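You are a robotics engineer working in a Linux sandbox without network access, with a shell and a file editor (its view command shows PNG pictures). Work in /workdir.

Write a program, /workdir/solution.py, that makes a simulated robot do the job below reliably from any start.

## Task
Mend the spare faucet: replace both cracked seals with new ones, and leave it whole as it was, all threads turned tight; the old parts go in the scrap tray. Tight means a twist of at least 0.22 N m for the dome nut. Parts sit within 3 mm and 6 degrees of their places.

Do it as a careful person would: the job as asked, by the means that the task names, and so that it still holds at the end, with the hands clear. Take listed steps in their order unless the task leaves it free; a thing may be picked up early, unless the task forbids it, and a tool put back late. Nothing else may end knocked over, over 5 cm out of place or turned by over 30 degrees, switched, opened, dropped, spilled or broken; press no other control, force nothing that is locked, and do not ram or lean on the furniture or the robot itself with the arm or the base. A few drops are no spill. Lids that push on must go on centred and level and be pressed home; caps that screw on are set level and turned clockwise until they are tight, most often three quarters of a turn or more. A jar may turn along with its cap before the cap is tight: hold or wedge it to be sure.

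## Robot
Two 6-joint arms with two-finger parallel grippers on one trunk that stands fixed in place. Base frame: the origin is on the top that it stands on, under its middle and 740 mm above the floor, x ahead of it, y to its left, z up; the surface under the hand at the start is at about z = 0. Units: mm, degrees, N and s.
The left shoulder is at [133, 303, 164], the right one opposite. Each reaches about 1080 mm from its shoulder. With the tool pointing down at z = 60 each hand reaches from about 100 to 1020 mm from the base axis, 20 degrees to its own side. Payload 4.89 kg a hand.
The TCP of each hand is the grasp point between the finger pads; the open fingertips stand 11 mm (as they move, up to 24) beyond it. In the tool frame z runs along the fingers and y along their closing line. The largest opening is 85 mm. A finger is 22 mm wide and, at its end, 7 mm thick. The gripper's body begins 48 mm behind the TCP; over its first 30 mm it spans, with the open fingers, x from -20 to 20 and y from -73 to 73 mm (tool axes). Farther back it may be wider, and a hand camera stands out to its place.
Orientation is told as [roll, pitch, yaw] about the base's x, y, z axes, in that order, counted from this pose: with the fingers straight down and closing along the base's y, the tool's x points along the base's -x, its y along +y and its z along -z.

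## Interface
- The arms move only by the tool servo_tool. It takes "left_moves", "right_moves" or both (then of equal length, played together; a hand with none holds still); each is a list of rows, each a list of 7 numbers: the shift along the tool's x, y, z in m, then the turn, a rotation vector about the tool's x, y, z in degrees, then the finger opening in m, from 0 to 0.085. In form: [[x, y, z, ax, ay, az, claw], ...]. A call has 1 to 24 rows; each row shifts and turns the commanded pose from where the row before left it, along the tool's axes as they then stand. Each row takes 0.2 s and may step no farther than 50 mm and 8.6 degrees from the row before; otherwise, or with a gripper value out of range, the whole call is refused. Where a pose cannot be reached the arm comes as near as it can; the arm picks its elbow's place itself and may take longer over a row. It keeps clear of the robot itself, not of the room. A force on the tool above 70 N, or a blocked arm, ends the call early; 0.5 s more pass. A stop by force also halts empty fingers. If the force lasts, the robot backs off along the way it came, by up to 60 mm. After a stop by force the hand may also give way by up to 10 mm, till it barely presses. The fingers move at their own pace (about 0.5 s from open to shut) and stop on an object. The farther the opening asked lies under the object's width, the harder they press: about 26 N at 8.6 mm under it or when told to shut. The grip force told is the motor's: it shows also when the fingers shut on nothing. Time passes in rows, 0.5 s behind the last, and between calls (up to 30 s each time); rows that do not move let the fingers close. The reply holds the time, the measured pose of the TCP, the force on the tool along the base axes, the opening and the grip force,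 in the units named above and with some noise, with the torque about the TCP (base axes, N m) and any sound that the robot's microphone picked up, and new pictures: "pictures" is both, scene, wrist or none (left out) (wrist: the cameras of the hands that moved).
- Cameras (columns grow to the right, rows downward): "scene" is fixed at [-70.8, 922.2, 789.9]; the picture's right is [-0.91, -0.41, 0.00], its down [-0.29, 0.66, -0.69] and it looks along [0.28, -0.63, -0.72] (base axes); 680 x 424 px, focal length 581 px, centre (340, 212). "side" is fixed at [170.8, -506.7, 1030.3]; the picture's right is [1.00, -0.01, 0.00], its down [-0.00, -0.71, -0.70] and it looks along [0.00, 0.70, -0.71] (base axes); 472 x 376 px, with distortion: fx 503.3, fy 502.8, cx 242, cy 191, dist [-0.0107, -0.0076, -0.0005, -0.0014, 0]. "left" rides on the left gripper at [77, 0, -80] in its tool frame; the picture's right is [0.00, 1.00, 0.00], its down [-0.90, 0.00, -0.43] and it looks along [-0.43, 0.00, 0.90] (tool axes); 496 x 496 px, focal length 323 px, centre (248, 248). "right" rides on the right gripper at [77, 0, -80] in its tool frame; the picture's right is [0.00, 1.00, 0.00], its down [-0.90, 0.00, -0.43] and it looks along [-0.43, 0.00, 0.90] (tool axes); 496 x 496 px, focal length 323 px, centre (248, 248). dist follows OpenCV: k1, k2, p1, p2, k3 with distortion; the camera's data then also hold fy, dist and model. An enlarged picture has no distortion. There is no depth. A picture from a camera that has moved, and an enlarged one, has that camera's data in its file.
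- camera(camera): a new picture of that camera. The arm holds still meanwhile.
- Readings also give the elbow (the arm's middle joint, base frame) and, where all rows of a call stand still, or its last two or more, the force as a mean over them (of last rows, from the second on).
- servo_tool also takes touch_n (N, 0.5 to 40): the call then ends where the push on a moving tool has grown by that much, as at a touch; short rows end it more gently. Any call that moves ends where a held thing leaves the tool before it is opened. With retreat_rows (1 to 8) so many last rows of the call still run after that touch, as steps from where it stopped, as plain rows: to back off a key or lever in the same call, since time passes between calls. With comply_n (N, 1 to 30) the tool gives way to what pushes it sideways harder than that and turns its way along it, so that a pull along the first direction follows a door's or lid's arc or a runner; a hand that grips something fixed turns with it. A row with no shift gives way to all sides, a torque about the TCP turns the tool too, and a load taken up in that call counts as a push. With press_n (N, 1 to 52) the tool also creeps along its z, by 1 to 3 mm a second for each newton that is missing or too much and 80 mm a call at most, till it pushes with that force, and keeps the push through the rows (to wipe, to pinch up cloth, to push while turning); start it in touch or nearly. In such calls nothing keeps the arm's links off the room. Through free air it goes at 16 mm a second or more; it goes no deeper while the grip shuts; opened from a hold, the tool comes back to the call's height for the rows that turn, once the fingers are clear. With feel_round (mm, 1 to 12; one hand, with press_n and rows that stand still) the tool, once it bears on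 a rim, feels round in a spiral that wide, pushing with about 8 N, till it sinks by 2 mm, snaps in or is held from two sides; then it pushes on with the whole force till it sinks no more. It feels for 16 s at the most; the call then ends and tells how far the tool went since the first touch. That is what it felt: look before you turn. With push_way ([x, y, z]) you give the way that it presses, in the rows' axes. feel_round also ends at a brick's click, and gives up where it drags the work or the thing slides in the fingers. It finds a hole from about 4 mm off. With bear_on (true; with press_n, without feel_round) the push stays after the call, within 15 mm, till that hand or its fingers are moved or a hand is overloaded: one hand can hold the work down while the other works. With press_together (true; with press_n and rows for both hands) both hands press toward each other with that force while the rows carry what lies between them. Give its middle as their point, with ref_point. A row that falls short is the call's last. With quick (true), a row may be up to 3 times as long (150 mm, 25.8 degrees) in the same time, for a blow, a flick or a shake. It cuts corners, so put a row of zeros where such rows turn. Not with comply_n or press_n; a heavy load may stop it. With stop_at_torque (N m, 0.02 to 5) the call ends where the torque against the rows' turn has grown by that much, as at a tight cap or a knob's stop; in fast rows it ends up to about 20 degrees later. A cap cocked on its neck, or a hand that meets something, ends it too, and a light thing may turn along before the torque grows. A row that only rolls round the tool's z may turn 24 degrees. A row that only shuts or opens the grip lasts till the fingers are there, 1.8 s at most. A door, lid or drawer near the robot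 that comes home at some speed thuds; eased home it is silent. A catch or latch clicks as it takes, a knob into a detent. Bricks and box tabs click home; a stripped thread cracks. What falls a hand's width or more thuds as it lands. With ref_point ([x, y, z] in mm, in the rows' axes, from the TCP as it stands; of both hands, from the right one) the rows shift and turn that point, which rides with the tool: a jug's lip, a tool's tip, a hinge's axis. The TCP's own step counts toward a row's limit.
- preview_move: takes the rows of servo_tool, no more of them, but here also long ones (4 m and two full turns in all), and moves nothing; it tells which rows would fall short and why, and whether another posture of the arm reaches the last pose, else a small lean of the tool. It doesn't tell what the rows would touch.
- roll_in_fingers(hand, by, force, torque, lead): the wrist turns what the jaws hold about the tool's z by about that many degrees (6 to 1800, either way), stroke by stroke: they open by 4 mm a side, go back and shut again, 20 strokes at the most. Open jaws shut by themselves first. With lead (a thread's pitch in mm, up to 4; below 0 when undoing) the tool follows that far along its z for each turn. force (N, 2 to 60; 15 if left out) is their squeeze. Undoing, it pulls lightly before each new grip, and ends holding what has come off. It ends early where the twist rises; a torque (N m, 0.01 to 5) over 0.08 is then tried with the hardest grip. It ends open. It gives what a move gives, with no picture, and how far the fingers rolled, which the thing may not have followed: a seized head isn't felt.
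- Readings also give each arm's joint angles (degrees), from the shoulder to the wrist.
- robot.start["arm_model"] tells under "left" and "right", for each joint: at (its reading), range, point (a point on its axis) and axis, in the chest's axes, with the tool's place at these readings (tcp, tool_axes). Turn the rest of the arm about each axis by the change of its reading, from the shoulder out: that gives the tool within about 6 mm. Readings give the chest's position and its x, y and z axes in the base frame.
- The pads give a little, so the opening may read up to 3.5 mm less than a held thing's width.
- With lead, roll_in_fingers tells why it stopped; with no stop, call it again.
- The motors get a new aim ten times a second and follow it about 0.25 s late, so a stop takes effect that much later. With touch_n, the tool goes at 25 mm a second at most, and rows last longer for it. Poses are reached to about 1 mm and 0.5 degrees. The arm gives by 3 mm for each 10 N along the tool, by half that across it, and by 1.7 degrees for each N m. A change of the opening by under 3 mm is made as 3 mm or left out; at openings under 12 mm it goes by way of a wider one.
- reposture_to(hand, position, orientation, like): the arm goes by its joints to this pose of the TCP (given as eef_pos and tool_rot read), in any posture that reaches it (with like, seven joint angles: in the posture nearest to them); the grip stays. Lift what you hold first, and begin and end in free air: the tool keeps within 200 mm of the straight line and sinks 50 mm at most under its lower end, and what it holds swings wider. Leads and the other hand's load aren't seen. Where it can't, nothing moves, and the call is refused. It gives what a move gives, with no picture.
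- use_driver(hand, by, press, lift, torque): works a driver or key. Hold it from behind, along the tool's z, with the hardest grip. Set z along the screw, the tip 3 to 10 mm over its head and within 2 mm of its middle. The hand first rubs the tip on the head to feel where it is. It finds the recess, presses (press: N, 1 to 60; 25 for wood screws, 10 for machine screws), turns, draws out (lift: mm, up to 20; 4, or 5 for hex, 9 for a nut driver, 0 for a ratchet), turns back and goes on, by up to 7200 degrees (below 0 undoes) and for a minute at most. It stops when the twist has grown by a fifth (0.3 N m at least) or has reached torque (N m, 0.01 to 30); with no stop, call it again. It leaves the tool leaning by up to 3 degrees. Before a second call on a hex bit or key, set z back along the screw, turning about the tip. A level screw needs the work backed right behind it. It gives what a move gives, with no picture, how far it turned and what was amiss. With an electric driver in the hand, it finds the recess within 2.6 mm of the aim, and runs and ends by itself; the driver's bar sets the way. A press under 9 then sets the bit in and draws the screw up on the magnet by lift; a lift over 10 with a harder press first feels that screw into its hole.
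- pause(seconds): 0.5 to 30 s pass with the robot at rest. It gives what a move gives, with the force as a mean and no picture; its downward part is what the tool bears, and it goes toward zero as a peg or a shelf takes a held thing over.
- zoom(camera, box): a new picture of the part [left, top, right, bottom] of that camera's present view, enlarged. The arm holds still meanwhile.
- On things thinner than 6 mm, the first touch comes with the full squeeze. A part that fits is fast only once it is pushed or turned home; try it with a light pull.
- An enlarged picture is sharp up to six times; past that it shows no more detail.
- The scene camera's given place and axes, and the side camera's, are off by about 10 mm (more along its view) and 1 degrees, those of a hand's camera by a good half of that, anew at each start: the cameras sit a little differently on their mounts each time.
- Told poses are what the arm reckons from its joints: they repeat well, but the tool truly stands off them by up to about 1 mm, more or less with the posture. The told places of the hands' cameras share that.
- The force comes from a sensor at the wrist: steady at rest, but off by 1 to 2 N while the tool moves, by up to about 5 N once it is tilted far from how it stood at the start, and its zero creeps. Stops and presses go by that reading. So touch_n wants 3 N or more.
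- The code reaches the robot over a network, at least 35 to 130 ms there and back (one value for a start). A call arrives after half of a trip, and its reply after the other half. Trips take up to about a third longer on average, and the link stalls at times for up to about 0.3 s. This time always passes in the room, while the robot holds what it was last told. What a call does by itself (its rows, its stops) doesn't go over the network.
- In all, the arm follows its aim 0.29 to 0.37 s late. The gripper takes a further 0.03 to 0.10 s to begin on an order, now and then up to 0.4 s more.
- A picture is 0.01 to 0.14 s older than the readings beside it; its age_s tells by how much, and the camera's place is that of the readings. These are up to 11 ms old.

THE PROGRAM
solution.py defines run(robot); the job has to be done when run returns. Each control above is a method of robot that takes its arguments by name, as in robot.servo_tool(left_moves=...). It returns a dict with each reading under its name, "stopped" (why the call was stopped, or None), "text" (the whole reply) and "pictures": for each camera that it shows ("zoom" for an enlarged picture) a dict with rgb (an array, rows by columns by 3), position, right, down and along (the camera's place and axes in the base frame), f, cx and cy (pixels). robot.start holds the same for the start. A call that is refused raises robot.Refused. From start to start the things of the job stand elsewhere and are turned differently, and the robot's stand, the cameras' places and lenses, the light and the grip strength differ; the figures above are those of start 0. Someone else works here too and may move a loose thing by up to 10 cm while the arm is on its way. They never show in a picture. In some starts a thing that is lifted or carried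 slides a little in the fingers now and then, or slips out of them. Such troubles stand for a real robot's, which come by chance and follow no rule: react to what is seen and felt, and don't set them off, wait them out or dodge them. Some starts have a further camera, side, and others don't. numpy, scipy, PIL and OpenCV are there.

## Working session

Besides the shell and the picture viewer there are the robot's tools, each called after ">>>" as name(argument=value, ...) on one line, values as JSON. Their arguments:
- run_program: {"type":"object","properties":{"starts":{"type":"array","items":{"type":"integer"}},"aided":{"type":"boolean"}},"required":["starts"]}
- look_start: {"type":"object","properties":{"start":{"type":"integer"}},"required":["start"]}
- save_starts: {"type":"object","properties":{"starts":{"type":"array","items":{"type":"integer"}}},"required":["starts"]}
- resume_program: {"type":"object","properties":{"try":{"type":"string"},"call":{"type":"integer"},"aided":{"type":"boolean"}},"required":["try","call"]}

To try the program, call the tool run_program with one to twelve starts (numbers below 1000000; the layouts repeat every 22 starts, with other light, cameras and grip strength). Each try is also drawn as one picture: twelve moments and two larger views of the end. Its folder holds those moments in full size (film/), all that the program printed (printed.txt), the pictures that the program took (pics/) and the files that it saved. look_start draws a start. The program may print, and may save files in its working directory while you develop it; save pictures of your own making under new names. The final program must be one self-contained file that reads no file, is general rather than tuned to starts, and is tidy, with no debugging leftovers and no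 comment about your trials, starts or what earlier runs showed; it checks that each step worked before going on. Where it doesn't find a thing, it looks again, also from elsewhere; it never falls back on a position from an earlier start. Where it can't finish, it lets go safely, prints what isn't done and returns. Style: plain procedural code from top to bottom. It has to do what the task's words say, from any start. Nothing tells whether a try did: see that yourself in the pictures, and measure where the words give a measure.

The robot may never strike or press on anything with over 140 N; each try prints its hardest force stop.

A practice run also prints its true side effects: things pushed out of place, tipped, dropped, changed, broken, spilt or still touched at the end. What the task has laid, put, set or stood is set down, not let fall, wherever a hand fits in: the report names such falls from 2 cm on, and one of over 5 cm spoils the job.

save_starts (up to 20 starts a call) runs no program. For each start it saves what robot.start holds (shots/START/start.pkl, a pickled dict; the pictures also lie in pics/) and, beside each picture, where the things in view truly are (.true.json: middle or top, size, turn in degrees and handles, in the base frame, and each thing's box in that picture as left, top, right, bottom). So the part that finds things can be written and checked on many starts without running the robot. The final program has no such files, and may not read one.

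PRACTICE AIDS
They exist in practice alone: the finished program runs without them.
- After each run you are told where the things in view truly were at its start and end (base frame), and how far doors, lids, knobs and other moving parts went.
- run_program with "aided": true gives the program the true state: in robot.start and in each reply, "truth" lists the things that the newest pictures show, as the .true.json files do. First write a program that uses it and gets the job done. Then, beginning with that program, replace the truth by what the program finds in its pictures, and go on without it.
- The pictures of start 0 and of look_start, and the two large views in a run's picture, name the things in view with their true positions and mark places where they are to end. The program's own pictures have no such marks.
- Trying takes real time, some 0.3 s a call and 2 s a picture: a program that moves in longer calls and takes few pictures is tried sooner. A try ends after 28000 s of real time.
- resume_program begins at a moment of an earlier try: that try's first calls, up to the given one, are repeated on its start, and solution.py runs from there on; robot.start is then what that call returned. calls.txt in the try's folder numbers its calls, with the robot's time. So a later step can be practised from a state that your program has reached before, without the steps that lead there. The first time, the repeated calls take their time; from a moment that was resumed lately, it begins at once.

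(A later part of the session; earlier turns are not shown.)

```bash
cd /workdir; cat src/core.py src/things.py
```

```text
"""Replace both seals of the spare faucet with the left arm. Lengths in mm, angles in degrees."""
from collections import defaultdict
from contextlib import suppress
from itertools import product
from types import SimpleNamespace

import cv2
import numpy as np
from scipy.ndimage import gaussian_filter, map_coordinates, maximum_filter
from scipy.optimize import least_squares, minimize
from scipy.spatial.distance import cdist
from scipy.spatial.transform import Rotation

X, Y, Z = np.eye(3)

# The arm: link lengths, sideways offset of the wrist, and the hand camera in the tool frame.
UPPER_ARM, FOREARM, WRIST_LINK, WRIST_OFFSET, TOOL_LENGTH = 425.0, 393.0, 100.0, 134.0, 242.0
JOINT_LOW = np.array([-165, -88, 8, -60, 15, -168])
JOINT_HIGH = np.array([165, 105, 157.3, 265, 165, 168])
CAMERA_PLACE, CAMERA_LEAN = np.array([77.0, 0.0, -80.0]), 25.5

MARGIN, SAFE_SWING = 8.0, 22.0

# Where the camera is pointed to see the table in the left arm's reach, and that table in cells.
SWEEP = ((260, 650), (260, 550), (480, 350), (480, 350), (280, 300), (250, 0), (100, 220))
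TABLE_CELLS = np.array(list(product(range(0, 800, 5), range(-200, 1050, 5), [0])), float)
BLUE, RED, YELLOW = np.array([[-1.0, 0.0, 1.0], [1.0, -1.0, 0.0], [0.0, 1.0, -1.0]])

# The faucet, in heights above the table. The spout's frame is at the foot of its hub, x along the tube.
CAP_REACH, CAP_HEIGHT, CAP_RADIUS = 100.0, 76.7, 6.5
LOWER_SEAT, HUB_FOOT, UPPER_SEAT, NUT_FOOT, STUD_TOP = 44.0, 50.0, 92.0, 102.0, 115.5
RING_RADIUS, RING_BORE, RING_HEIGHT = 18.0, 13.5, 10.0
NUT_RADIUS, NUT_WALL, NUT_HEIGHT, THREAD_PITCH = 20.0, 18.0, 27.0, 1.5
HUB_RADIUS, HUB_HEIGHT, TUBE_RADIUS = 23.0, 42.0, 10.5
TUBE = np.array([[15, 0, 20], [40, 0, 28], [60, 0, 35.5], [80, 0, 44.3], [120, 0, 63], [131, 0, 66.5], [142, 0, 65],
                 [151, 0, 57], [154, 0, 44], [154, 0, 38]])
TUBE_GRIP, TUBE_MIDDLE = np.array([50.0, 0.0, 32.0]), np.array([117.0, 0.0, 61.5])
TUBE_SLOPE, SPOUT_SAG = 24.0, 2.0
TRAY_HALF, TRAY_FLOOR, TRAY_RIM = np.array([62.0, 47.0]), 4.0, 22.0
LEAFLET = np.array([[-210, -96, 5], [210, -96, 5], [210, 48, 267], [-210, 48, 267]])
TIGHTEN_TO = 0.3

S = SimpleNamespace()


class Trouble(Exception):
    """A step went wrong."""


# ---------------------------------------------------------------- geometry

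def turn(axis, angle):
    return Rotation.from_rotvec(np.asarray(axis, float) * angle, degrees=True).as_matrix()


def heading(angle):
    return np.array([np.cos(np.radians(angle)), np.sin(np.radians(angle)), 0.0])


def bearing(vector):
    return np.degrees(np.arctan2(vector[1], vector[0]))


def wrap(angle):
    return (angle + 180) % 360 - 180


def at_height(point, z):
    return np.array([point[0], point[1], z], float)


def flat_distance(a, b):
    return np.hypot(a[0] - b[0], a[1] - b[1])


def downward(yaw, lean=0.0):
    """Tool axes, fingers down. A lean turns about the closing line and takes the wrist toward yaw."""
    return turn(Z, yaw) @ turn(Y, lean) @ np.diag([-1.0, 1.0, -1.0])


def fingertip(opening):
    """How far the fingertips stand beyond the TCP."""
    return np.interp(opening, [20, 36, 46, 60, 85], [23.3, 22.3, 21.0, 18.2, 10.0])


def swung(pose, centre, angle, rise=0.0):
    """The pose turned about the upright line through centre."""
    spin = turn(Z, angle)
    return centre + spin @ (pose[0] - centre) + rise * Z, spin @ pose[1]


def within(frame, pose):
    """A pose that is given in a frame, in the base frame."""
    return frame[0] + frame[1] @ pose[0], frame[1] @ pose[1]


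def inverse(frame):
    return -frame[1].T @ frame[0], frame[1].T


def shifted(pose, shift):
    return pose[0] + shift, pose[1]


def drawn_back(pose, distance):
    return shifted(pose, -distance * pose[1][:, 2])


def line(start, end, step=35.0, twist=8.0):
    """Poses along the straight way from start to end, one for each row."""
    spin = Rotation.from_matrix(start[1].T @ end[1]).as_rotvec(degrees=True)
    count = int(max(1, np.ceil(np.linalg.norm(end[0] - start[0]) / step), np.ceil(np.linalg.norm(spin) / twist)))
    return [(start[0] + (end[0] - start[0]) * k / count, start[1] @ turn(spin, k / count))
            for k in range(1, count + 1)]


def balls(start, end, radius, spacing=None):
    """A rod as a row of balls (x, y, z, radius)."""
    count = int(np.linalg.norm(np.subtract(end, start)) / (spacing or radius)) + 2
    return np.column_stack([np.linspace(start, end, count), np.full(count, float(radius))])


def placed(shape, origin, axes):
    return np.column_stack([origin + shape[:, :3] @ axes.T, shape[:, 3]])


def gap(these, those):
    return (cdist(these[:, :3], those[:, :3]) - these[:, 3:] - those[:, 3]).min()


# ---------------------------------------------------------------- model of the left arm

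def arm_points(joints):
    """The arm's sideways axis, its elbow, two wrist points and the tool's pose at these joint angles."""
    ahead, side = heading(-joints[0]), heading(-joints[0] - 90)
    upper, fore, link = np.radians([joints[1], joints[1] + joints[2], joints[1] + joints[2] - joints[3] + 90])
    elbow = S.shoulder + UPPER_ARM * (np.sin(upper) * ahead + np.cos(upper) * Z)
    first = elbow + FOREARM * (np.sin(fore) * ahead + np.cos(fore) * Z)
    axis = np.sin(link) * ahead + np.cos(link) * Z
    wrist = first + WRIST_OFFSET * side + WRIST_LINK * axis
    along = turn(axis, joints[4] - 90) @ np.cross(axis, side)
    across = turn(along, -joints[5]) @ -axis
    axes = np.column_stack([across, np.cross(along, across), along])
    return side, elbow, first, wrist, (wrist + TOOL_LENGTH * along, axes)


def joints_for(pose):
    """Joint angles for a tool pose with the elbow up, or None where it is out of reach."""
    along = pose[1][:, 2]
    wrist = pose[0] - TOOL_LENGTH * along - S.shoulder
    radius = np.hypot(wrist[0], wrist[1])
    if radius < WRIST_OFFSET + 25:
        return None
    swing = bearing(wrist) + np.degrees(np.arcsin(WRIST_OFFSET / radius))
    ahead, side = heading(swing), heading(swing - 90)
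    axis = np.cross(side, along)
    axis /= np.linalg.norm(axis)
    first = wrist - WRIST_LINK * axis
    out, up = first @ ahead, first[2]
    cosine = (out ** 2 + up ** 2 - UPPER_ARM ** 2 - FOREARM ** 2) / (2 * UPPER_ARM * FOREARM)
    if abs(cosine) > 1:
        return None
    bend = np.arccos(cosine)
    upper = np.arctan2(out, up) - np.arctan2(FOREARM * np.sin(bend), UPPER_ARM + FOREARM * cosine)
    link = np.arctan2(axis @ ahead, axis[2])
    across = pose[1][:, 0]
    roll = np.arctan2(np.cross(axis, across) @ along, -axis @ across)
    joints = np.degrees([-np.radians(swing), upper, bend, upper + bend - link + np.pi / 2,
                         np.arccos(along @ side), roll])
    return joints if np.all(joints > JOINT_LOW) and np.all(joints < JOINT_HIGH) else None


def hand_shape(opening):
    """The hand as balls in the tool frame: the fingers, and the rest with the camera."""
    half, tip = opening / 2, fingertip(opening)
    finger = [(-6, half + 4, tip - 5, 5), (6, half + 4, tip - 5, 5), (0, half + 6, tip - 20, 10),
              (0, half + 12, tip - 42, 15)]
    knuckle = [(0, half / 2 + 28, -45, 20), (0, half / 2 + 30, -68, 20)]
    body = [(0, 0, -85, 38), (0, 0, -120, 42), (0, 0, -160, 42), (82, 0, -92, 30), (48, 0, -125, 22)]
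    mirror = np.array([1, -1, 1, 1])
    return np.vstack([finger, finger * mirror]), np.vstack([knuckle, knuckle * mirror, body])


def arm_shape(joints):
    """The arm as balls: its column, shoulder and upper arm, which the hand can meet; and all that moves."""
    side, elbow, first, wrist, tool = arm_points(joints)
    second = first + WRIST_OFFSET * side
    upper = balls(S.shoulder + 138 * side, elbow + 138 * side, 56, 45)
    near = np.vstack([balls(at_height(S.shoulder, 20), S.shoulder + 10 * Z, 66),
                      balls(S.shoulder + 60 * side, S.shoulder + 160 * side, 64, 35), upper])
    return near, np.vstack([balls(S.shoulder + 95 * side, S.shoulder + 138 * side, 82), upper,
                            balls(elbow, first, 48, 50), balls(first - 20 * side, second, 50),
                            balls(second - 0.25 * (wrist - second), wrist, 52),
                            balls(wrist - 20 * tool[1][:, 2], wrist + 50 * tool[1][:, 2], 50)])


def clearance(pose, opening, ignore=(), load=None):
    """Least distance of the arm from the room and from itself. Hand and load may come close to what is ignored."""
    joints = joints_for(pose)
    if joints is None:
        return -100.0
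    near, arm = arm_shape(joints)
    fingers, body = (placed(shape, *pose) for shape in hand_shape(opening))
    hand = np.vstack([fingers, body] + ([] if load is None else [placed(load, *pose)]))
    return min([gap(hand, near) - 24, (body[:, 2] - body[:, 3]).min(), (arm[:, 2] - arm[:, 3]).min()]
               + [gap(arm if name in ignore else np.vstack([arm, hand]), shape) for name, shape in S.room.items()])


def arm_room(pose):
    """Least distance of the arm, without the hand, from the room at this pose."""
    joints = joints_for(pose)
    return np.inf if joints is None else gap(arm_shape(joints)[1], np.vstack(list(S.room.values())))


# ---------------------------------------------------------------- models of the things

def wire(corners, spacing, radius=0.0):
    """An outline along the corners: rows of point, direction, and the offset of a rod's flank."""
    rows = []
    for a, b in zip(np.array(corners, float), np.array(corners[1:], float)):
        count = max(1, round(np.linalg.norm(b - a) / spacing))
        rows += [[*(a + (b - a) * (k + 0.5) / count), *(b - a) / np.linalg.norm(b - a), flank]
                 for k in range(count) for flank in {radius, -radius}]
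    return np.array(rows)


def circle(radius, height, count=16):
    return np.array([[*(radius * heading(angle) + height * Z), *heading(angle + 90), 0]
                     for angle in np.arange(count) * 360 / count])


def turned(outline, axes, shift=(0, 0, 0)):
    return np.column_stack([outline[:, :3] @ axes.T + shift, outline[:, 3:6] @ axes.T, outline[:, 6]])


def rods(corners, radius):
    return np.vstack([balls(a, b, radius) for a, b in zip(corners, corners[1:])])


def way_to_lie(outline, dip=0.0, height=0.0, onto=0, tilt=0):
    """Its outline, the dip of its x axis and the height of its origin; the roll to bring it to, and the hand's tilt."""
    return SimpleNamespace(outline=np.vstack(outline), dip=dip, height=height, onto=onto, tilt=tilt)


def kinds_of_things():
    """Each kind's shape, how it is searched for and gripped, and how it lies when rolled about its x axis."""
    rims = [circle(radius, height) for radius in (RING_RADIUS, RING_BORE) for height in (1, RING_HEIGHT)]
    seal = SimpleNamespace(shape=np.array([[0, 0, 5, RING_RADIUS]]), step=4, score=0.35,
                           widths=(10, 39), opening=48, squeeze=22.5, grip=5 * Z, slope=0, flips=(90, -90),
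                           lies={0: way_to_lie(rims), 90: way_to_lie(rims, 0, RING_RADIUS, 0, 30)})
    dome = [[NUT_RADIUS * np.cos(a), 0, NUT_WALL + (NUT_HEIGHT - NUT_WALL) * np.sin(a)] for a in np.linspace(0, np.pi, 7)]
    flank = [circle(NUT_RADIUS, 0), wire([0 * Z, NUT_WALL * Z], 4, NUT_RADIUS), wire(dome, 4)]
    nut = SimpleNamespace(shape=np.array([[0, 0, 12, NUT_RADIUS + 3]]), step=4, score=0.27,
                          widths=(37, 43), opening=56, squeeze=25, grip=11 * Z, slope=0, flips=(90, -90),
                          lies={0: way_to_lie([circle(NUT_RADIUS, NUT_WALL, 24)]),
                                90: way_to_lie(flank, 0, NUT_RADIUS, 0, 39),
                                180: way_to_lie([circle(NUT_RADIUS, 0, 24), circle(10, 0)], 0, NUT_HEIGHT, 90, 39)})
    tube = wire(TUBE[1:8], 8, TUBE_RADIUS)
    flank = [wire(TUBE[1:], 8, TUBE_RADIUS), wire([0 * Z, HUB_HEIGHT * Z], 7, HUB_RADIUS - 1),
             circle(HUB_RADIUS, 0, 12), circle(HUB_RADIUS - 2, HUB_HEIGHT, 12)]
    spout = SimpleNamespace(shape=np.vstack([balls(18 * Z, 24 * Z, HUB_RADIUS + 3), rods(TUBE, TUBE_RADIUS + 1)]),
                            step=6, score=0.3,
                            widths=(17, 25), opening=35, squeeze=0, grip=TUBE_GRIP, slope=TUBE_SLOPE, flips=(0, 180),
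                            lies={0: way_to_lie([tube, circle(HUB_RADIUS, HUB_HEIGHT), circle(13, HUB_HEIGHT)], 13, 5.2),
                                  94: way_to_lie(flank, 2.8, HUB_RADIUS, 0, 32),
                                  -94: way_to_lie(flank, 2.8, HUB_RADIUS, 0, 32),
                                  180: way_to_lie([tube, circle(HUB_RADIUS, 0), circle(13, 0)], -13, 45.5, 94, 50)})
    x, y = TRAY_HALF
    sides = [[[12 - x, s * y, TRAY_RIM], [x - 12, s * y, TRAY_RIM]] for s in (-1, 1)]
    ends = [[[s * x, 12 - y, TRAY_RIM], [s * x, y - 12, TRAY_RIM]] for s in (-1, 1)]
    tray = SimpleNamespace(shape=rods([[x, y, 14], [x, -y, 14], [-x, -y, 14], [-x, y, 14], [x, y, 14]], 8),
                           step=8, score=0.4, lies={0: way_to_lie([wire(side, 12) for side in sides + ends])})
    return {'new seal': seal, 'old seal': seal, 'nut': nut, 'spout': spout, 'tray': tray}


KINDS = kinds_of_things()


def lying(name, spot=0 * Z, yaw=0, roll=0):
    """The frame of a thing that lies on the table."""
    lie = KINDS[name].lies[roll]
    return at_height(spot, lie.height), turn(Z, yaw) @ turn(Y, lie.dip) @ turn(X, roll)


def note_loose(name, spot, yaw, roll=0):
    """Remember where a thing lies on the table. Seals are too low to be in the way."""
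    S.places[name].append(spot)
    if 'seal' not in name:
        S.room[name] = placed(KINDS[name].shape, *lying(name, spot, yaw, roll))


def spout_on_post(height=HUB_FOOT, dip=0.0):
    return at_height(S.post, height), turn(Z, S.spout_yaw) @ turn(Y, dip)


def note_spout(yaw):
    """Remember that the spout is on the post, at this yaw."""
    S.spout_yaw = yaw
    S.room['spout'] = placed(rods(TUBE, TUBE_RADIUS + 1), *spout_on_post())


def note_faucet(post, along):
    side = np.cross(Z, along)
    board = [balls(post + s * side - 145 * along + 10 * Z, post + s * side + 145 * along + 10 * Z, 16)
             for s in (-32, 0, 32)]
    handles = [balls(post + s * along + 35 * Z, post + s * along + 55 * Z, 27) for s in (-CAP_REACH, CAP_REACH)]
    S.room['faucet'] = np.vstack(board + handles)
    S.room['post'] = balls(post + 30 * Z, post + 108 * Z, 22, 12)


def note_mast():
    S.room['mast'] = np.vstack([balls([0, 0, 20], [0, 0, 50], 50), balls([-90, 0, 75], [60, 0, 75], 32),
                                balls([-10, 0, 80], [-110, 20, 850], 32), [[-90, 20, 850, 75]]])
```

```bash
cd /workdir; cat src/motion.py
```

```text
# ---------------------------------------------------------------- moving

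def act(name, **arguments):
    S.now = getattr(S.robot, name)(**arguments)


def tool_pose(hand='left'):
    spin = Rotation.from_euler('xyz', S.now[hand + '_tool_rot'], degrees=True).as_matrix()
    return np.array(S.now[hand + '_eef_pos']), spin @ downward(0)


def tool_yaw():
    return bearing(tool_pose()[1][:, 1]) - 90


def force():
    return np.array(S.now['left_ft_force'])


def steps(start, poses):
    """Shift and turn from each pose to the next, in the tool's axes."""
    return [[*(a[1].T @ (b[0] - a[0]) / 1000), *Rotation.from_matrix(a[1].T @ b[1]).as_rotvec(degrees=True)]
            for a, b in zip([start] + poses, poses)]


def play(moves, **options):
    """Play the rows at the present opening. True if a touch or a twist ended them early."""
    for first in range(0, len(moves), 24):
        rows = np.array(moves[first:first + 24], float)
        act('servo_tool', left_moves=[[*row, S.opening / 1000] for row in rows.tolist()], **options)
        for row in rows:
            S.aim = S.aim[0] + S.aim[1] @ row[:3] * 1000, S.aim[1] @ turn(row[3:], 1)
        trace(options)  # DEV
        point, axes = tool_pose()
        if 'press_n' in options:
            S.aim = shifted(S.aim, (point - S.aim[0]) @ axes[:, 2] * axes[:, 2])
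        astray = np.linalg.norm(point - S.aim[0]) > 1.2 or np.abs(axes - S.aim[1]).max() > 0.01
        if S.now['stopped'] or astray and rows[:, :6].any() and np.linalg.norm(force()) < 5:
            S.aim = point, axes
        if 'out of reach' in S.now['text'] or 'blocked' in (S.now['stopped'] or ''):
            S.aim = point, axes
            raise Trouble('the arm could not get there')
        if S.now['stopped']:
            return True
    return False


def fingers(opening):
    S.opening = opening
    play([[0] * 6])


def rest():
    """Stand still for a moment and give the mean force."""
    play([[0] * 6] * 2)
    return force()


def follow(poses, **options):
    """Go through the poses. True if the tool touched something on the way."""
    if min(arm_room(pose) for pose in poses) < min(0, arm_room(S.aim)) - 2:
        raise Trouble('the arm would touch something')
    while play(steps(S.aim, poses), **options):
        if 'left the tool' not in S.now['stopped']:
            return True
        check_load()
        nearest = int(np.argmin([np.linalg.norm(pose[0] - tool_pose()[0]) for pose in poses]))
        poses = line(S.aim, poses[nearest]) + poses[nearest + 1:]
    return False


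def move(pose, step=35.0):
    if follow(line(S.aim, pose, step)):
        raise Trouble('the hand met something')


def feel(pose, push=4.0, step=4.0):
    """Go slowly toward the pose. True if the tool touched something first."""
    return follow(line(S.aim, pose, step), touch_n=push)


def rise(height, step=35.0):
    move(shifted(S.aim, height * Z), step)


def back_off(distance):
    move(drawn_back(S.aim, distance))


def roll(angle, pitch=0.0, step=18.0, **options):
    """Turn about the tool's own axis, clockwise from above, and follow a thread of that pitch."""
    count = int(abs(angle) / (step + 0.01)) + 1
    return play([[0, 0, pitch * angle / 360 / count / 1000, 0, 0, angle / count]] * count, **options)


def check_load():
    """Make sure that what was picked up is still between the fingers."""
    if S.load is not None and not holds(*KINDS[S.load.name].widths):
        name, S.load = S.load.name, None
        S.places[name].append(at_height(tool_pose()[0], 0))
        raise Trouble(f'the {name} slipped out of the fingers')


def holds(least, most):
    return least < S.now['left_gripper_width'] < most and S.now['left_gripper_force'] > 1.5


def joint_way(start, end):
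    """Poses from start to end with all joints turning evenly, close enough together for one row each."""
    first, last = joints_for(start), joints_for(end)
    if first is None or last is None:
        return None
    count = int(np.abs(last - first).max() / 8) + 1
    while True:
        way = [arm_points(first + (last - first) * k / count)[-1] for k in range(1, count)] + [end]
        sizes = np.array(steps(start, way))
        if np.linalg.norm(sizes[:, :3], axis=1).max() < 0.04 and np.linalg.norm(sizes[:, 3:], axis=1).max() < 8.2:
            return way
        count += 1 + count // 6


def travel(goal):
    """Take the lowest way to the goal that keeps clear of the room and of the arm itself."""
    start, load = S.aim, S.load and S.load.shape
    needed = min(2 * MARGIN, clearance(start, S.opening, load=load), clearance(goal, S.opening, load=load)) - 2
    best, widest = None, min(needed, 0) - 0.1
    for height, slant in product((0, 120, 170, 220, 280, 340, 420), (False, True)):
        ends = [shifted(pose, (-pose[1][:, 2] if slant else Z) * max(0, height - pose[0][2])) for pose in (start, goal)]
        way = joint_way(*ends)
        if way is None:
            continue
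        way = line(start, ends[0]) + way + line(ends[1], goal)
        room = min(clearance(pose, S.opening, load=load) for pose in way)
        if room > widest:
            best, widest = way, room
        if widest >= needed:
            break
    if best is None:
        raise Trouble('there is no clear way for the arm')
    if follow(best):
        raise Trouble('the hand met something on its way')
    check_load()


def roomiest(options, room, enough=3 * MARGIN):
    """The first of the options that has enough room, else the one with most."""
    best, widest = None, MARGIN / 2
    for option in options:
        free = room(option)
        if free >= enough:
            return option
        if free > widest:
            best, widest = option, free
    if best is None:
        raise Trouble('there is no room for the hand')
    return best


def yaws_from_here(spacing=15):
    """All yaws of the tool: first the nearest to its present one, and after a failure others."""
    now = tool_yaw() + 50 * S.failures
    return sorted(range(-180, 180, spacing), key=lambda yaw: abs(wrap(yaw - now)))


def clear_sweep(room):
    """Least and greatest yaw of the longest sweep of the tool that has room all along."""
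    yaws = np.arange(-180, 180, 5)
    free = np.tile([room(yaw) > MARGIN for yaw in yaws], 2)
    best, length = (0, 0), 0
    for index, clear in enumerate(free):
        length = length + 1 if clear else 0
        if length - 1 > (best[1] - best[0]) / 5:
            best = (5 * (index - length + 1) - 180, 5 * index - 180)
    return best


def park_right_arm():
    start = tool_pose('right')
    base = np.array(S.now['chest position']) + S.robot.start['arm_model']['right']['point'][0]
    high = at_height(start[0], max(start[0][2], 430)), start[1]
    way = line(start, high, 45) + line(high, (at_height(base + [330, 60, 0], high[0][2]), start[1]), 45)
    act('servo_tool', right_moves=[[*map(float, step), 0.085] for step in steps(start, way)][:24])


def unfold_left_arm():
    """Where the arm starts bent over backward, fold it up above its base and swing it round behind."""
    joints, usual = np.delete(S.now['left_joint angles'], 2), joints_for(tool_pose())
    if usual is not None and abs(usual[0] - joints[0]) < 10:
        return
    folded, front = np.array([joints[0], -40, 80, 40, 90, joints[5]]), np.array([0, -40, 80, 40, 90, 0])
    stations = [*np.linspace(joints, folded, 3)[1:], *np.linspace(folded, front, 5)[1:], [0, -25, 85, 60, 90, 0]]
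    for station in stations:
        point, axes = arm_points(station)[-1]
        angles = Rotation.from_matrix(axes @ downward(0)).as_euler('xyz', degrees=True)
        act('reposture_to', hand='left', position=point.tolist(), orientation=angles.tolist(),
            like=np.insert(np.array(station, float), 2, 0).tolist())
        S.aim = tool_pose()
        log('reposture', S.now['left_joint angles'], S.now['stopped'])  # DEV
```

```bash
cd /workdir; cat src/sight.py src/dev.py
```

```text
# ---------------------------------------------------------------- the hand camera

def camera_frame(view, error=None):
    """Place and axes of the hand camera at a view, set right by the error of its mount."""
    error = S.mount_error if error is None else error
    return view.place + view.axes @ error[:3], view.axes @ turn(error[3:], 1)


def project(view, points, error=None):
    """Pixels (column + i row) at which a view shows points, and pixels to the mm there."""
    place, axes = camera_frame(view, error)
    local = (points - place) @ axes
    scale = view.focal / np.maximum(local[..., 2], 1.0)
    return (local[..., 0] + 1j * local[..., 1]) * scale + view.centre, scale


def unproject(view, pixel, height):
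    place, axes = camera_frame(view)
    ray = axes @ [(pixel - view.centre).real, (pixel - view.centre).imag, view.focal]
    return place + ray * (height - place[2]) / ray[2]


def sample(image, pixels, order=1):
    return map_coordinates(image, [pixels.imag, pixels.real], order=order)


def blurred(image, width):
    return gaussian_filter(image, (width, width, 0)[:image.ndim])


def tints(view, points):
    """The log colours at these points, counted from the grey of the table."""
    pixels = project(view, points)[0]
    return np.column_stack([sample(view.light[..., channel], pixels) for channel in range(3)]) - view.grey


def view_of(picture, pose, opening):
    """A picture with its log colours, the part that the arm leaves free, and its edges (angles doubled)."""
    view = SimpleNamespace(place=np.array(picture['position']), focal=picture['f'],
                           axes=np.column_stack([picture['right'], picture['down'], picture['along']]),
                           centre=picture['cx'] + 1j * picture['cy'] - (0.5 + 0.5j),
                           light=blurred(np.log(picture['rgb'].astype(np.float32) + 20), 0.8))
    joints, (tips, body) = joints_for(pose), hand_shape(opening)
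    own = np.vstack([placed(tips + [0, 0, 0, 4], *pose), placed(body[:4], *pose)]
                    + ([] if joints is None else [arm_shape(joints)[0]]))
    view.free = np.ones(view.light.shape[:2], np.float32)
    for pixel, scale, radius in zip(*project(view, own[:, :3]), own[:, 3]):
        if scale < 10:
            cv2.circle(view.free, (int(pixel.real), int(pixel.imag)), int(radius * scale), 0, -1)
    view.grey = np.median(view.light[view.free > 0], axis=0)
    slope = np.gradient(view.light, axis=1) + 1j * np.gradient(view.light, axis=0)
    view.contrast = (np.abs(slope) ** 2).sum(axis=2)
    view.edges = view.free * (slope ** 2).sum(axis=2) / (view.contrast + 20 * np.quantile(view.contrast, 0.3) + 1e-6)
    return view


def note_bare_table(view):
    """Mark the cells of the table that a view sees steeply from above as bare or not."""
    pixels = project(view, TABLE_CELLS)[0]
    rays = TABLE_CELLS - view.place
    seen = (sample(view.free, pixels, 0) > 0) & (np.hypot(rays[:, 0], rays[:, 1]) < 0.75 * view.place[2])
    S.bare[seen] = sample(maximum_filter(view.contrast, 3), pixels[seen], 0) < 0.008


def bare_table(body):
    under = (cdist(TABLE_CELLS[:, :2], body[:, :2]) < body[:, 3]).any(axis=1)
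    return under.any() and S.bare[under].mean() > 0.97


def take_view():
    reply = S.robot.camera(camera='left')
    keep(reply)  # DEV
    view = view_of(reply['pictures']['left'], tool_pose(), S.now['left_gripper_width'])
    note_bare_table(view)
    return view


def look_at(target, distance, yaw=None, tilt=0, apart=(), swing=180):
    """Take a view of the target, about at this yaw and tilt, away from some other views and within a swing."""
    def room(option):
        axes = downward(option[0], CAMERA_LEAN + option[1])
        camera = target - distance * axes @ turn(Y, -CAMERA_LEAN)[:, 2]
        pose = camera - axes @ CAMERA_PLACE, axes
        joints = joints_for(pose)
        if joints is None or -joints[0] > swing or any(
                np.linalg.norm(camera - view.place) < 0.3 * distance for view in apart):
            return -1
        poses[option] = pose
        hidden = gap(balls(target + 10 * Z, camera, 15), np.vstack([arm_shape(joints)[0], S.room['mast']])) < 0
        return -1 if hidden else clearance(pose, S.opening, load=S.load and S.load.shape)
    poses, yaw = {}, tool_yaw() if yaw is None else yaw
    options = sorted(product(range(-180, 180, 15), range(-45, 46, 15)),
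                     key=lambda option: abs(wrap(option[0] - yaw)) / 8 + abs(option[1] - tilt))
    travel(poses[roomiest(options, room)])
    return take_view()


# ---------------------------------------------------------------- fitting outlines to edges

def match(view, edges, outline, origins, order=1):
    """How well the edges of a view follow the outline at each of the origins, from 0 to 1."""
    points = origins[..., None, :] + outline[:, :3]
    pixels, scale = project(view, points)
    way = project(view, points + outline[:, 3:6])[0] - pixels
    way /= np.abs(way) + 1e-9
    return -(sample(edges, pixels + 1j * way * scale * outline[:, 6], order) * way.conj() ** 2).real.mean(axis=-1)


def softened(view, near, step):
    """The edges of a view, spread so that a search in these steps near a point does not miss them."""
    return blurred(view.edges, max(0.8, 0.45 * step * view.focal / np.linalg.norm(view.place - near)))


def minimum(cost, start, step):
    simplex = start + step * (np.eye(len(start) + 1, len(start)) - 0.25)
    return minimize(cost, start, method='Nelder-Mead', options=dict(initial_simplex=simplex, xatol=step / 15, fatol=1)).x


def refine(views, outline, origin, yaw, step=4.0, turning=True):
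    """Shift and turn an outline, in ever finer steps, to where it fits best."""
    def score(x):
        shape = turned(outline, turn(Z, yaw + lever * x[2]))
        return np.mean([match(view, edges, shape, origin + x * [1, 1, 0]) for view, edges in zip(views, fields)])
    lever, best = np.degrees(turning / np.linalg.norm(outline[:, :2], axis=1).mean()), np.zeros(3)
    for size in np.geomspace(step, 1.5, 2 + int(step / 8)):
        fields = [softened(view, origin, size) for view in views]
        best = minimum(lambda x: -score(x), best, size)
    return SimpleNamespace(origin=origin + best * [1, 1, 0], yaw=yaw + lever * best[2], score=score(best))


def search(views, outline, centre, reach, step, yaws=(0,), count=6):
    """The best few places and yaws of an outline within reach of the centre, the best first."""
    span = np.arange(-reach, reach + 1, step)
    origins = np.array([[centre[0] + x, centre[1] + y, 0.0] for x, y in product(span, span)])
    scores = np.zeros((len(yaws), len(origins)))
    for view in views:
        edges = softened(view, centre, step)
        seen = sample(view.free, project(view, origins + outline[:, 2].mean() * Z)[0], 0) > 0
        for row, yaw in zip(scores, yaws):
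            row[seen] += match(view, edges, turned(outline, turn(Z, yaw)), origins[seen], 0)
    fits = []
    while len(fits) < count and scores.max() > 0:
        row, column = np.unravel_index(scores.argmax(), scores.shape)
        fits.append(refine(views, outline, origins[column], yaws[row], step, turning=len(yaws) > 1))
        scores[:, np.linalg.norm(origins - origins[column], axis=1) < max(20, 2.5 * step)] = 0
    return sorted(fits, key=lambda fit: -fit.score)


# ---------------------------------------------------------------- finding the loose things

def has_colour_of(name, view, fit):
    if name == 'tray':
        return np.quantile(tints(view, fit.origin + circle(40, TRAY_FLOOR)[:, :3]) @ RED, 0.7) > 0.35
    foot, axes = lying(name, fit.origin, fit.yaw, fit.roll)
    wall = np.vstack([circle((RING_RADIUS + RING_BORE) / 2, height, 24)[:, :3] for height in (5, RING_HEIGHT)])
    wall, table = tints(view, foot + wall @ axes.T), tints(view, fit.origin + circle(RING_RADIUS + 12, 0)[:, :3])
    brown = np.quantile(wall @ YELLOW, 0.75) > 0.11
    black = not brown and np.median(wall) - np.median(table) < -0.45
    return {'new seal': black, 'old seal': brown, 'nut': not black and not brown, 'spout': True}[name]


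def darkest(views, origin):
    """Where a black seal covers the darkest pixels. Shadows mislead this less than they do its edges."""
    def brightness(shift):
        return sum(sample(view.light[..., 1], project(view, origin + [*shift, 0] + body)[0]).mean() for view in views)
    body = np.vstack([circle(radius, height, 24)[:, :3] for radius in (14.5, 17) for height in (2, 5, 8)])
    return origin + [*minimum(brightness, np.zeros(2), 3), 0]


def is_taken(name, origin):
    """Whether something else that is known stands at this place, or it is too far off to belong to this job."""
    others = [shape for other, shape in S.room.items() if other not in (name, 'tray')]
    others = np.vstack(others + [[[*S.shoulder, 66]]])
    return (np.hypot(*(others[:, :2] - origin[:2]).T) - others[:, 3]).min() < 2 or flat_distance(origin, S.post) > 680


def sightings(name, views, centre, reach, rolls=(0,)):
    """The places within reach of the centre at which the views show such a thing, the likeliest first."""
    kind, fits = KINDS[name], []
    for roll in rolls:
        foot, axes = lying(name, roll=roll)
        outline = turned(kind.lies[roll].outline, axes, foot)
        size = np.linalg.norm(outline[:, :2], axis=1).mean()
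        yaws = (0,) if size < 30 and roll != 90 else np.arange(0, 360, np.degrees(1.3 * kind.step / size))
        for fit in search(views, outline, centre, reach, kind.step, yaws, 3 + int(reach / 30)):
            fit.outline, fit.roll = outline, roll
            fit.middle = fit.origin + turn(Z, fit.yaw) @ outline[:, :3].mean(axis=0)
            fits.append(fit)
    fits.sort(key=lambda fit: 0.05 * (fit.roll != 0) - fit.score)
    log('  sight', name, [(f.origin[:2].round().tolist(), round(float(f.yaw)), f.roll, round(float(f.score), 2), int(has_colour_of(name, views[0], f)), int(is_taken(name, f.origin))) for f in fits[:3]])  # DEV
    return [fit for fit in fits if fit.score > kind.score and has_colour_of(name, views[0], fit)
            and not is_taken(name, fit.middle)]


def look_round(guess):
    """Views of the table from ever new sides: first at the guess, then round it, then all over."""
    views = []
    around = [guess + 200 * heading(way) for way in range(0, 360, 60)]
    for index, target in enumerate([guess] * 3 + around + 2 * [at_height(place, 0) for place in SWEEP]):
        try:
            views = views[-6:] + [look_at(target, 430 if index else 340, apart=views)]
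        except Trouble:
            get_clear()
            continue
        yield views[-1]


def locate(name, guess, wanted):
    """Find a loose thing, and measure its place and the way it lies in two close views."""
    tried, rolls = [], list(KINDS[name].lies)
    for view in look_round(at_height(guess, 0)):
        found = sightings(name, [view], unproject(view, view.centre, 0), int(0.6 * view.place[2]), rolls)
        for rough in sorted(found, key=lambda fit: flat_distance(fit.origin, guess) > 25)[:3]:
            if not wanted(rough) or sum(flat_distance(rough.middle, place) < 15 for place in tried) > 1:
                continue
            tried.append(rough.middle)
            try:
                close = [look_at(rough.middle, 250)]
                close.append(look_at(rough.middle, 250, rough.yaw + 90 if name == 'spout' else None, -15, close))
            except Trouble:
                get_clear()
                close = [view]
            for fit in sightings(name, close, rough.origin, 6 * KINDS[name].step, rolls)[:1]:
                fit.views = close
                if name == 'new seal' and fit.roll == 0:
                    fit.origin = darkest(close, fit.origin)
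                log('located', name, fit.origin, fit.yaw, fit.roll, fit.score, true_place(name, fit.origin))  # DEV
                return fit
    raise Trouble(f'the {name} is nowhere to be seen')


def find(name, wanted=lambda fit: True):
    """Look for a loose thing, beginning where it was last known to be."""
    fit = locate(name, S.places[name].pop() if S.places[name] else S.post, wanted)
    note_loose(name, fit.origin, fit.yaw, fit.roll)
    return fit


def check_still_there(name, fit):
    """Look again from where the hand is, to make sure that a thing has not been moved."""
    view = take_view()
    again = refine([view], fit.outline, fit.origin, fit.yaw, turning=False)
    share = sample(view.free, project(view, fit.origin + fit.outline[:, :3] @ turn(Z, fit.yaw).T)[0]).mean()
    log('again', name, again.origin - fit.origin, again.score, share)  # DEV
    if again.score < 0.6 * KINDS[name].score * share:
        raise Trouble(f'the {name} is no longer where it was')


# ---------------------------------------------------------------- the first look round

def cap_spots(view, colour):
    """Pixels of the spots of a cap's size that have more of a colour than all round them."""
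    size = CAP_RADIUS * view.focal / np.linalg.norm(view.place - unproject(view, view.centre, CAP_HEIGHT))
    tint = (view.light @ colour).astype(np.float32)
    span = np.arange(-int(1.8 * size), int(1.8 * size) + 1)
    offsets = span + 1j * span[:, None]
    smooth = blurred(tint, 0.4 * size)
    excess = (smooth - cv2.dilate(smooth, (abs(abs(offsets) - 1.7 * size) < 0.7).astype(np.uint8))) * view.free
    spots = []
    for row, column in np.argwhere((excess == maximum_filter(excess, len(span))) & (excess > 0.16)):
        pixels = column + 1j * row + offsets[abs(offsets) < 1.5 * size]
        inside = sample(tint, pixels) > smooth[row, column] - 0.6 * excess[row, column]
        if inside.any():
            spots.append(pixels[inside].mean())
    return spots


def spot_caps(views):
    """The blue and the red cap of the faucet's handles: the pair that most views show at the right distance."""
    pairs = np.array([[unproject(view, blue, CAP_HEIGHT), unproject(view, red, CAP_HEIGHT)] for view in views
                      for blue, red in product(cap_spots(view, BLUE), cap_spots(view, RED))]).reshape(-1, 2, 3)
    pairs = pairs[np.abs(np.linalg.norm(pairs[:, 1] - pairs[:, 0], axis=1) - 2 * CAP_REACH) < 12]
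    alike = cdist(pairs.reshape(-1, 6), pairs.reshape(-1, 6)) < 45
    if len(pairs) == 0 or alike.sum(axis=1).max() < 2:
        raise Trouble('the faucet is nowhere to be seen')
    return pairs[alike[alike.sum(axis=1).argmax()]].mean(axis=0)


def measure_faucet(views):
    """Fit the places of the caps and the error of the camera's mount to all views."""
    def misfit(x):
        caps = x[6:].reshape(2, 3)
        misses = np.array([project(view, caps[cap], x[:6])[0] - spot for view, cap, spot in sights])
        return np.concatenate([misses.real, misses.imag, x[:3] / 15, x[3:6] / 1.5, caps[:, 2] - CAP_HEIGHT,
                               [np.linalg.norm(caps[1] - caps[0]) - 2 * CAP_REACH]])
    spots = [(view, cap, spot) for view in views for cap in (0, 1) for spot in cap_spots(view, (BLUE, RED)[cap])]
    guess = np.append(S.mount_error, spot_caps(views))
    for gate in (22, 8, 3):
        expected = [project(view, guess[6:].reshape(2, 3)[cap], guess[:6]) for view, cap, _ in spots]
        sights = [spot for spot, (pixel, scale) in zip(spots, expected) if abs(spot[2] - pixel) < gate * scale]
        if len(sights) < 4:
            raise Trouble('the faucet is not seen well enough')
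        guess = least_squares(misfit, guess, loss='soft_l1', f_scale=0.5).x
    S.mount_error, (blue, red) = guess[:6], guess[6:].reshape(2, 3)
    S.post = at_height((blue + red) / 2, 0)
    note_faucet(S.post, heading(bearing(red - blue)))
    log('faucet', len(sights), guess)  # DEV
    measure_spout(views)


def measure_spout(views):
    """Find the yaw of the spout on its post."""
    foot, tube = at_height(S.post, HUB_FOOT), wire(TUBE[1:8], 8, TUBE_RADIUS)
    fields = [softened(view, foot, 2) for view in views]
    scores = [sum(match(view, edges, turned(tube, turn(Z, yaw)), foot) for view, edges in zip(views, fields))
              for yaw in range(-180, 180)]
    log('spout', np.argmax(scores) - 180, max(scores), len(views))  # DEV
    if max(scores) < 0.1 * len(views):
        raise Trouble('the spout is not to be seen')
    note_spout(np.argmax(scores) - 180.0)


def measure_leaflet(views):
    """Find the leaflet that leans behind the work, to keep the arm off it."""
    outline, extra = wire(LEAFLET[[0, 1, 2, 3, 0]], 30), []
    for _ in range(3):
        fit = search(views + extra, outline, np.array([450.0, 380.0, 130.0]), 300, 12, range(-135, -44, 3), 12)[0]
        extra.append(look_at(fit.origin + 110 * Z, 480, 0, -15, extra, SAFE_SWING))
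        again = refine(extra[-1:], outline, fit.origin, fit.yaw)
        log('leaflet', fit.origin, fit.yaw, fit.score, again.score)  # DEV
        if again.score > 0.38:
            break
    corners = fit.origin + LEAFLET @ turn(Z, fit.yaw).T
    S.room['leaflet'] = np.vstack([balls(foot, top, 14, 20) for foot, top in zip(np.linspace(corners[0], corners[1], 22),
                                                                                 np.linspace(corners[3], corners[2], 22))])


def survey():
    """Look over the table from high up, with the shoulder kept off the work, and then closely at the faucet."""
    S.room['leaflet'] = balls([540, -600, 110], [540, 900, 110], 180)
    rise(max(0, 380 - S.aim[0][2]))
    for place in SWEEP:
        S.views.append(look_at(at_height(place, 50), 470, apart=S.views, swing=SAFE_SWING))
    measure_faucet(S.views)
    measure_leaflet(S.views)
    close = []
    for yaw, tilt, distance in ((0, 15, 300), (-90, 15, 240), (180, -15, 250), (120, -15, 300), (60, 0, 240)):
        close.append(look_at(S.post + 70 * Z, distance, yaw, tilt))
    measure_faucet(S.views + close)
    for name, count in (('tray', 1), ('new seal', 2)):
        fits = [fit for view in S.views for fit in sightings(name, [view], unproject(view, view.centre, 0), 300)]
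        places = []
        for fit in sorted(fits, key=lambda fit: -fit.score):
            if all(flat_distance(fit.origin, place) > 30 for place in places):
                places.append(fit.origin)
        S.places[name] = places[:count][::-1]
    log('places', S.places)  # DEV


# ---- DEV
import pickle
np.set_printoptions(precision=1, suppress=True, linewidth=200)
TRACE = open('trace.txt', 'w')
def plain(v):
    if isinstance(v, (float, np.floating)): return '%.2f' % v
    if isinstance(v, np.ndarray): return str(np.round(v, 1).tolist())
    if isinstance(v, (list, tuple)): return '[' + ', '.join(map(plain, v)) + ']'
    if isinstance(v, dict): return '{' + ', '.join(f'{k}: {plain(x)}' for k, x in v.items()) + '}'
    return str(v)
def log(*a):
    TRACE.write('# ' + ' '.join(map(plain, a)) + '\n'); TRACE.flush()
def trace(options):
    n = S.now
    TRACE.write(f"{n['time_s']} p{n['left_eef_pos']} r{n['left_tool_rot']} F{n['left_ft_force']} T{n['left_torque']} w{n['left_gripper_width']}/{n['left_gripper_force']} q{n['left_joint angles'][0]} e{np.round(tool_pose()[0] - S.aim[0], 1).tolist()} {options or ''} {(n['stopped'] or '')[:70]}"
                + ''.join(' | ' + l[:150] for l in n['text'].split('\n') if not l.startswith(('time_s', 'left_', 'right_', 'chest', 'left joints', 'stopped', 'right joints'))) + '\n'); TRACE.flush()
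def named(T, name):
    return [t for t in T if t['name'] == name]
KEPT = []
def keep(reply):
    picture = {k: v for k, v in reply['pictures']['left'].items() if k != 'rgb'}
    KEPT.append(dict(picture=picture, pose=tool_pose(), opening=S.now['left_gripper_width'], truth=reply.get('truth', []),
                     mount=S.mount_error.copy(), room=dict(S.room), time=S.now['time_s']))
    pickle.dump(KEPT, open('views.pkl', 'wb'))
    log('view', len(KEPT) - 1, tool_pose()[0])
TRUE_NAMES = {'new seal': 'seal', 'old seal': 'cracked seal', 'nut': 'dome nut', 'spout': 'swivel spout', 'tray': 'fix scrap'}
def true_place(name, near):
    T = [t for k in KEPT[-2:] for t in named(k['truth'], TRUE_NAMES[name])]
    if not T: return ''
    t = min(T, key=lambda t: flat_distance(t.get('centre', t.get('top')), near))
    return 'TRUE', t.get('centre', t.get('top')), t['yaw'], t.get('tilt')
```

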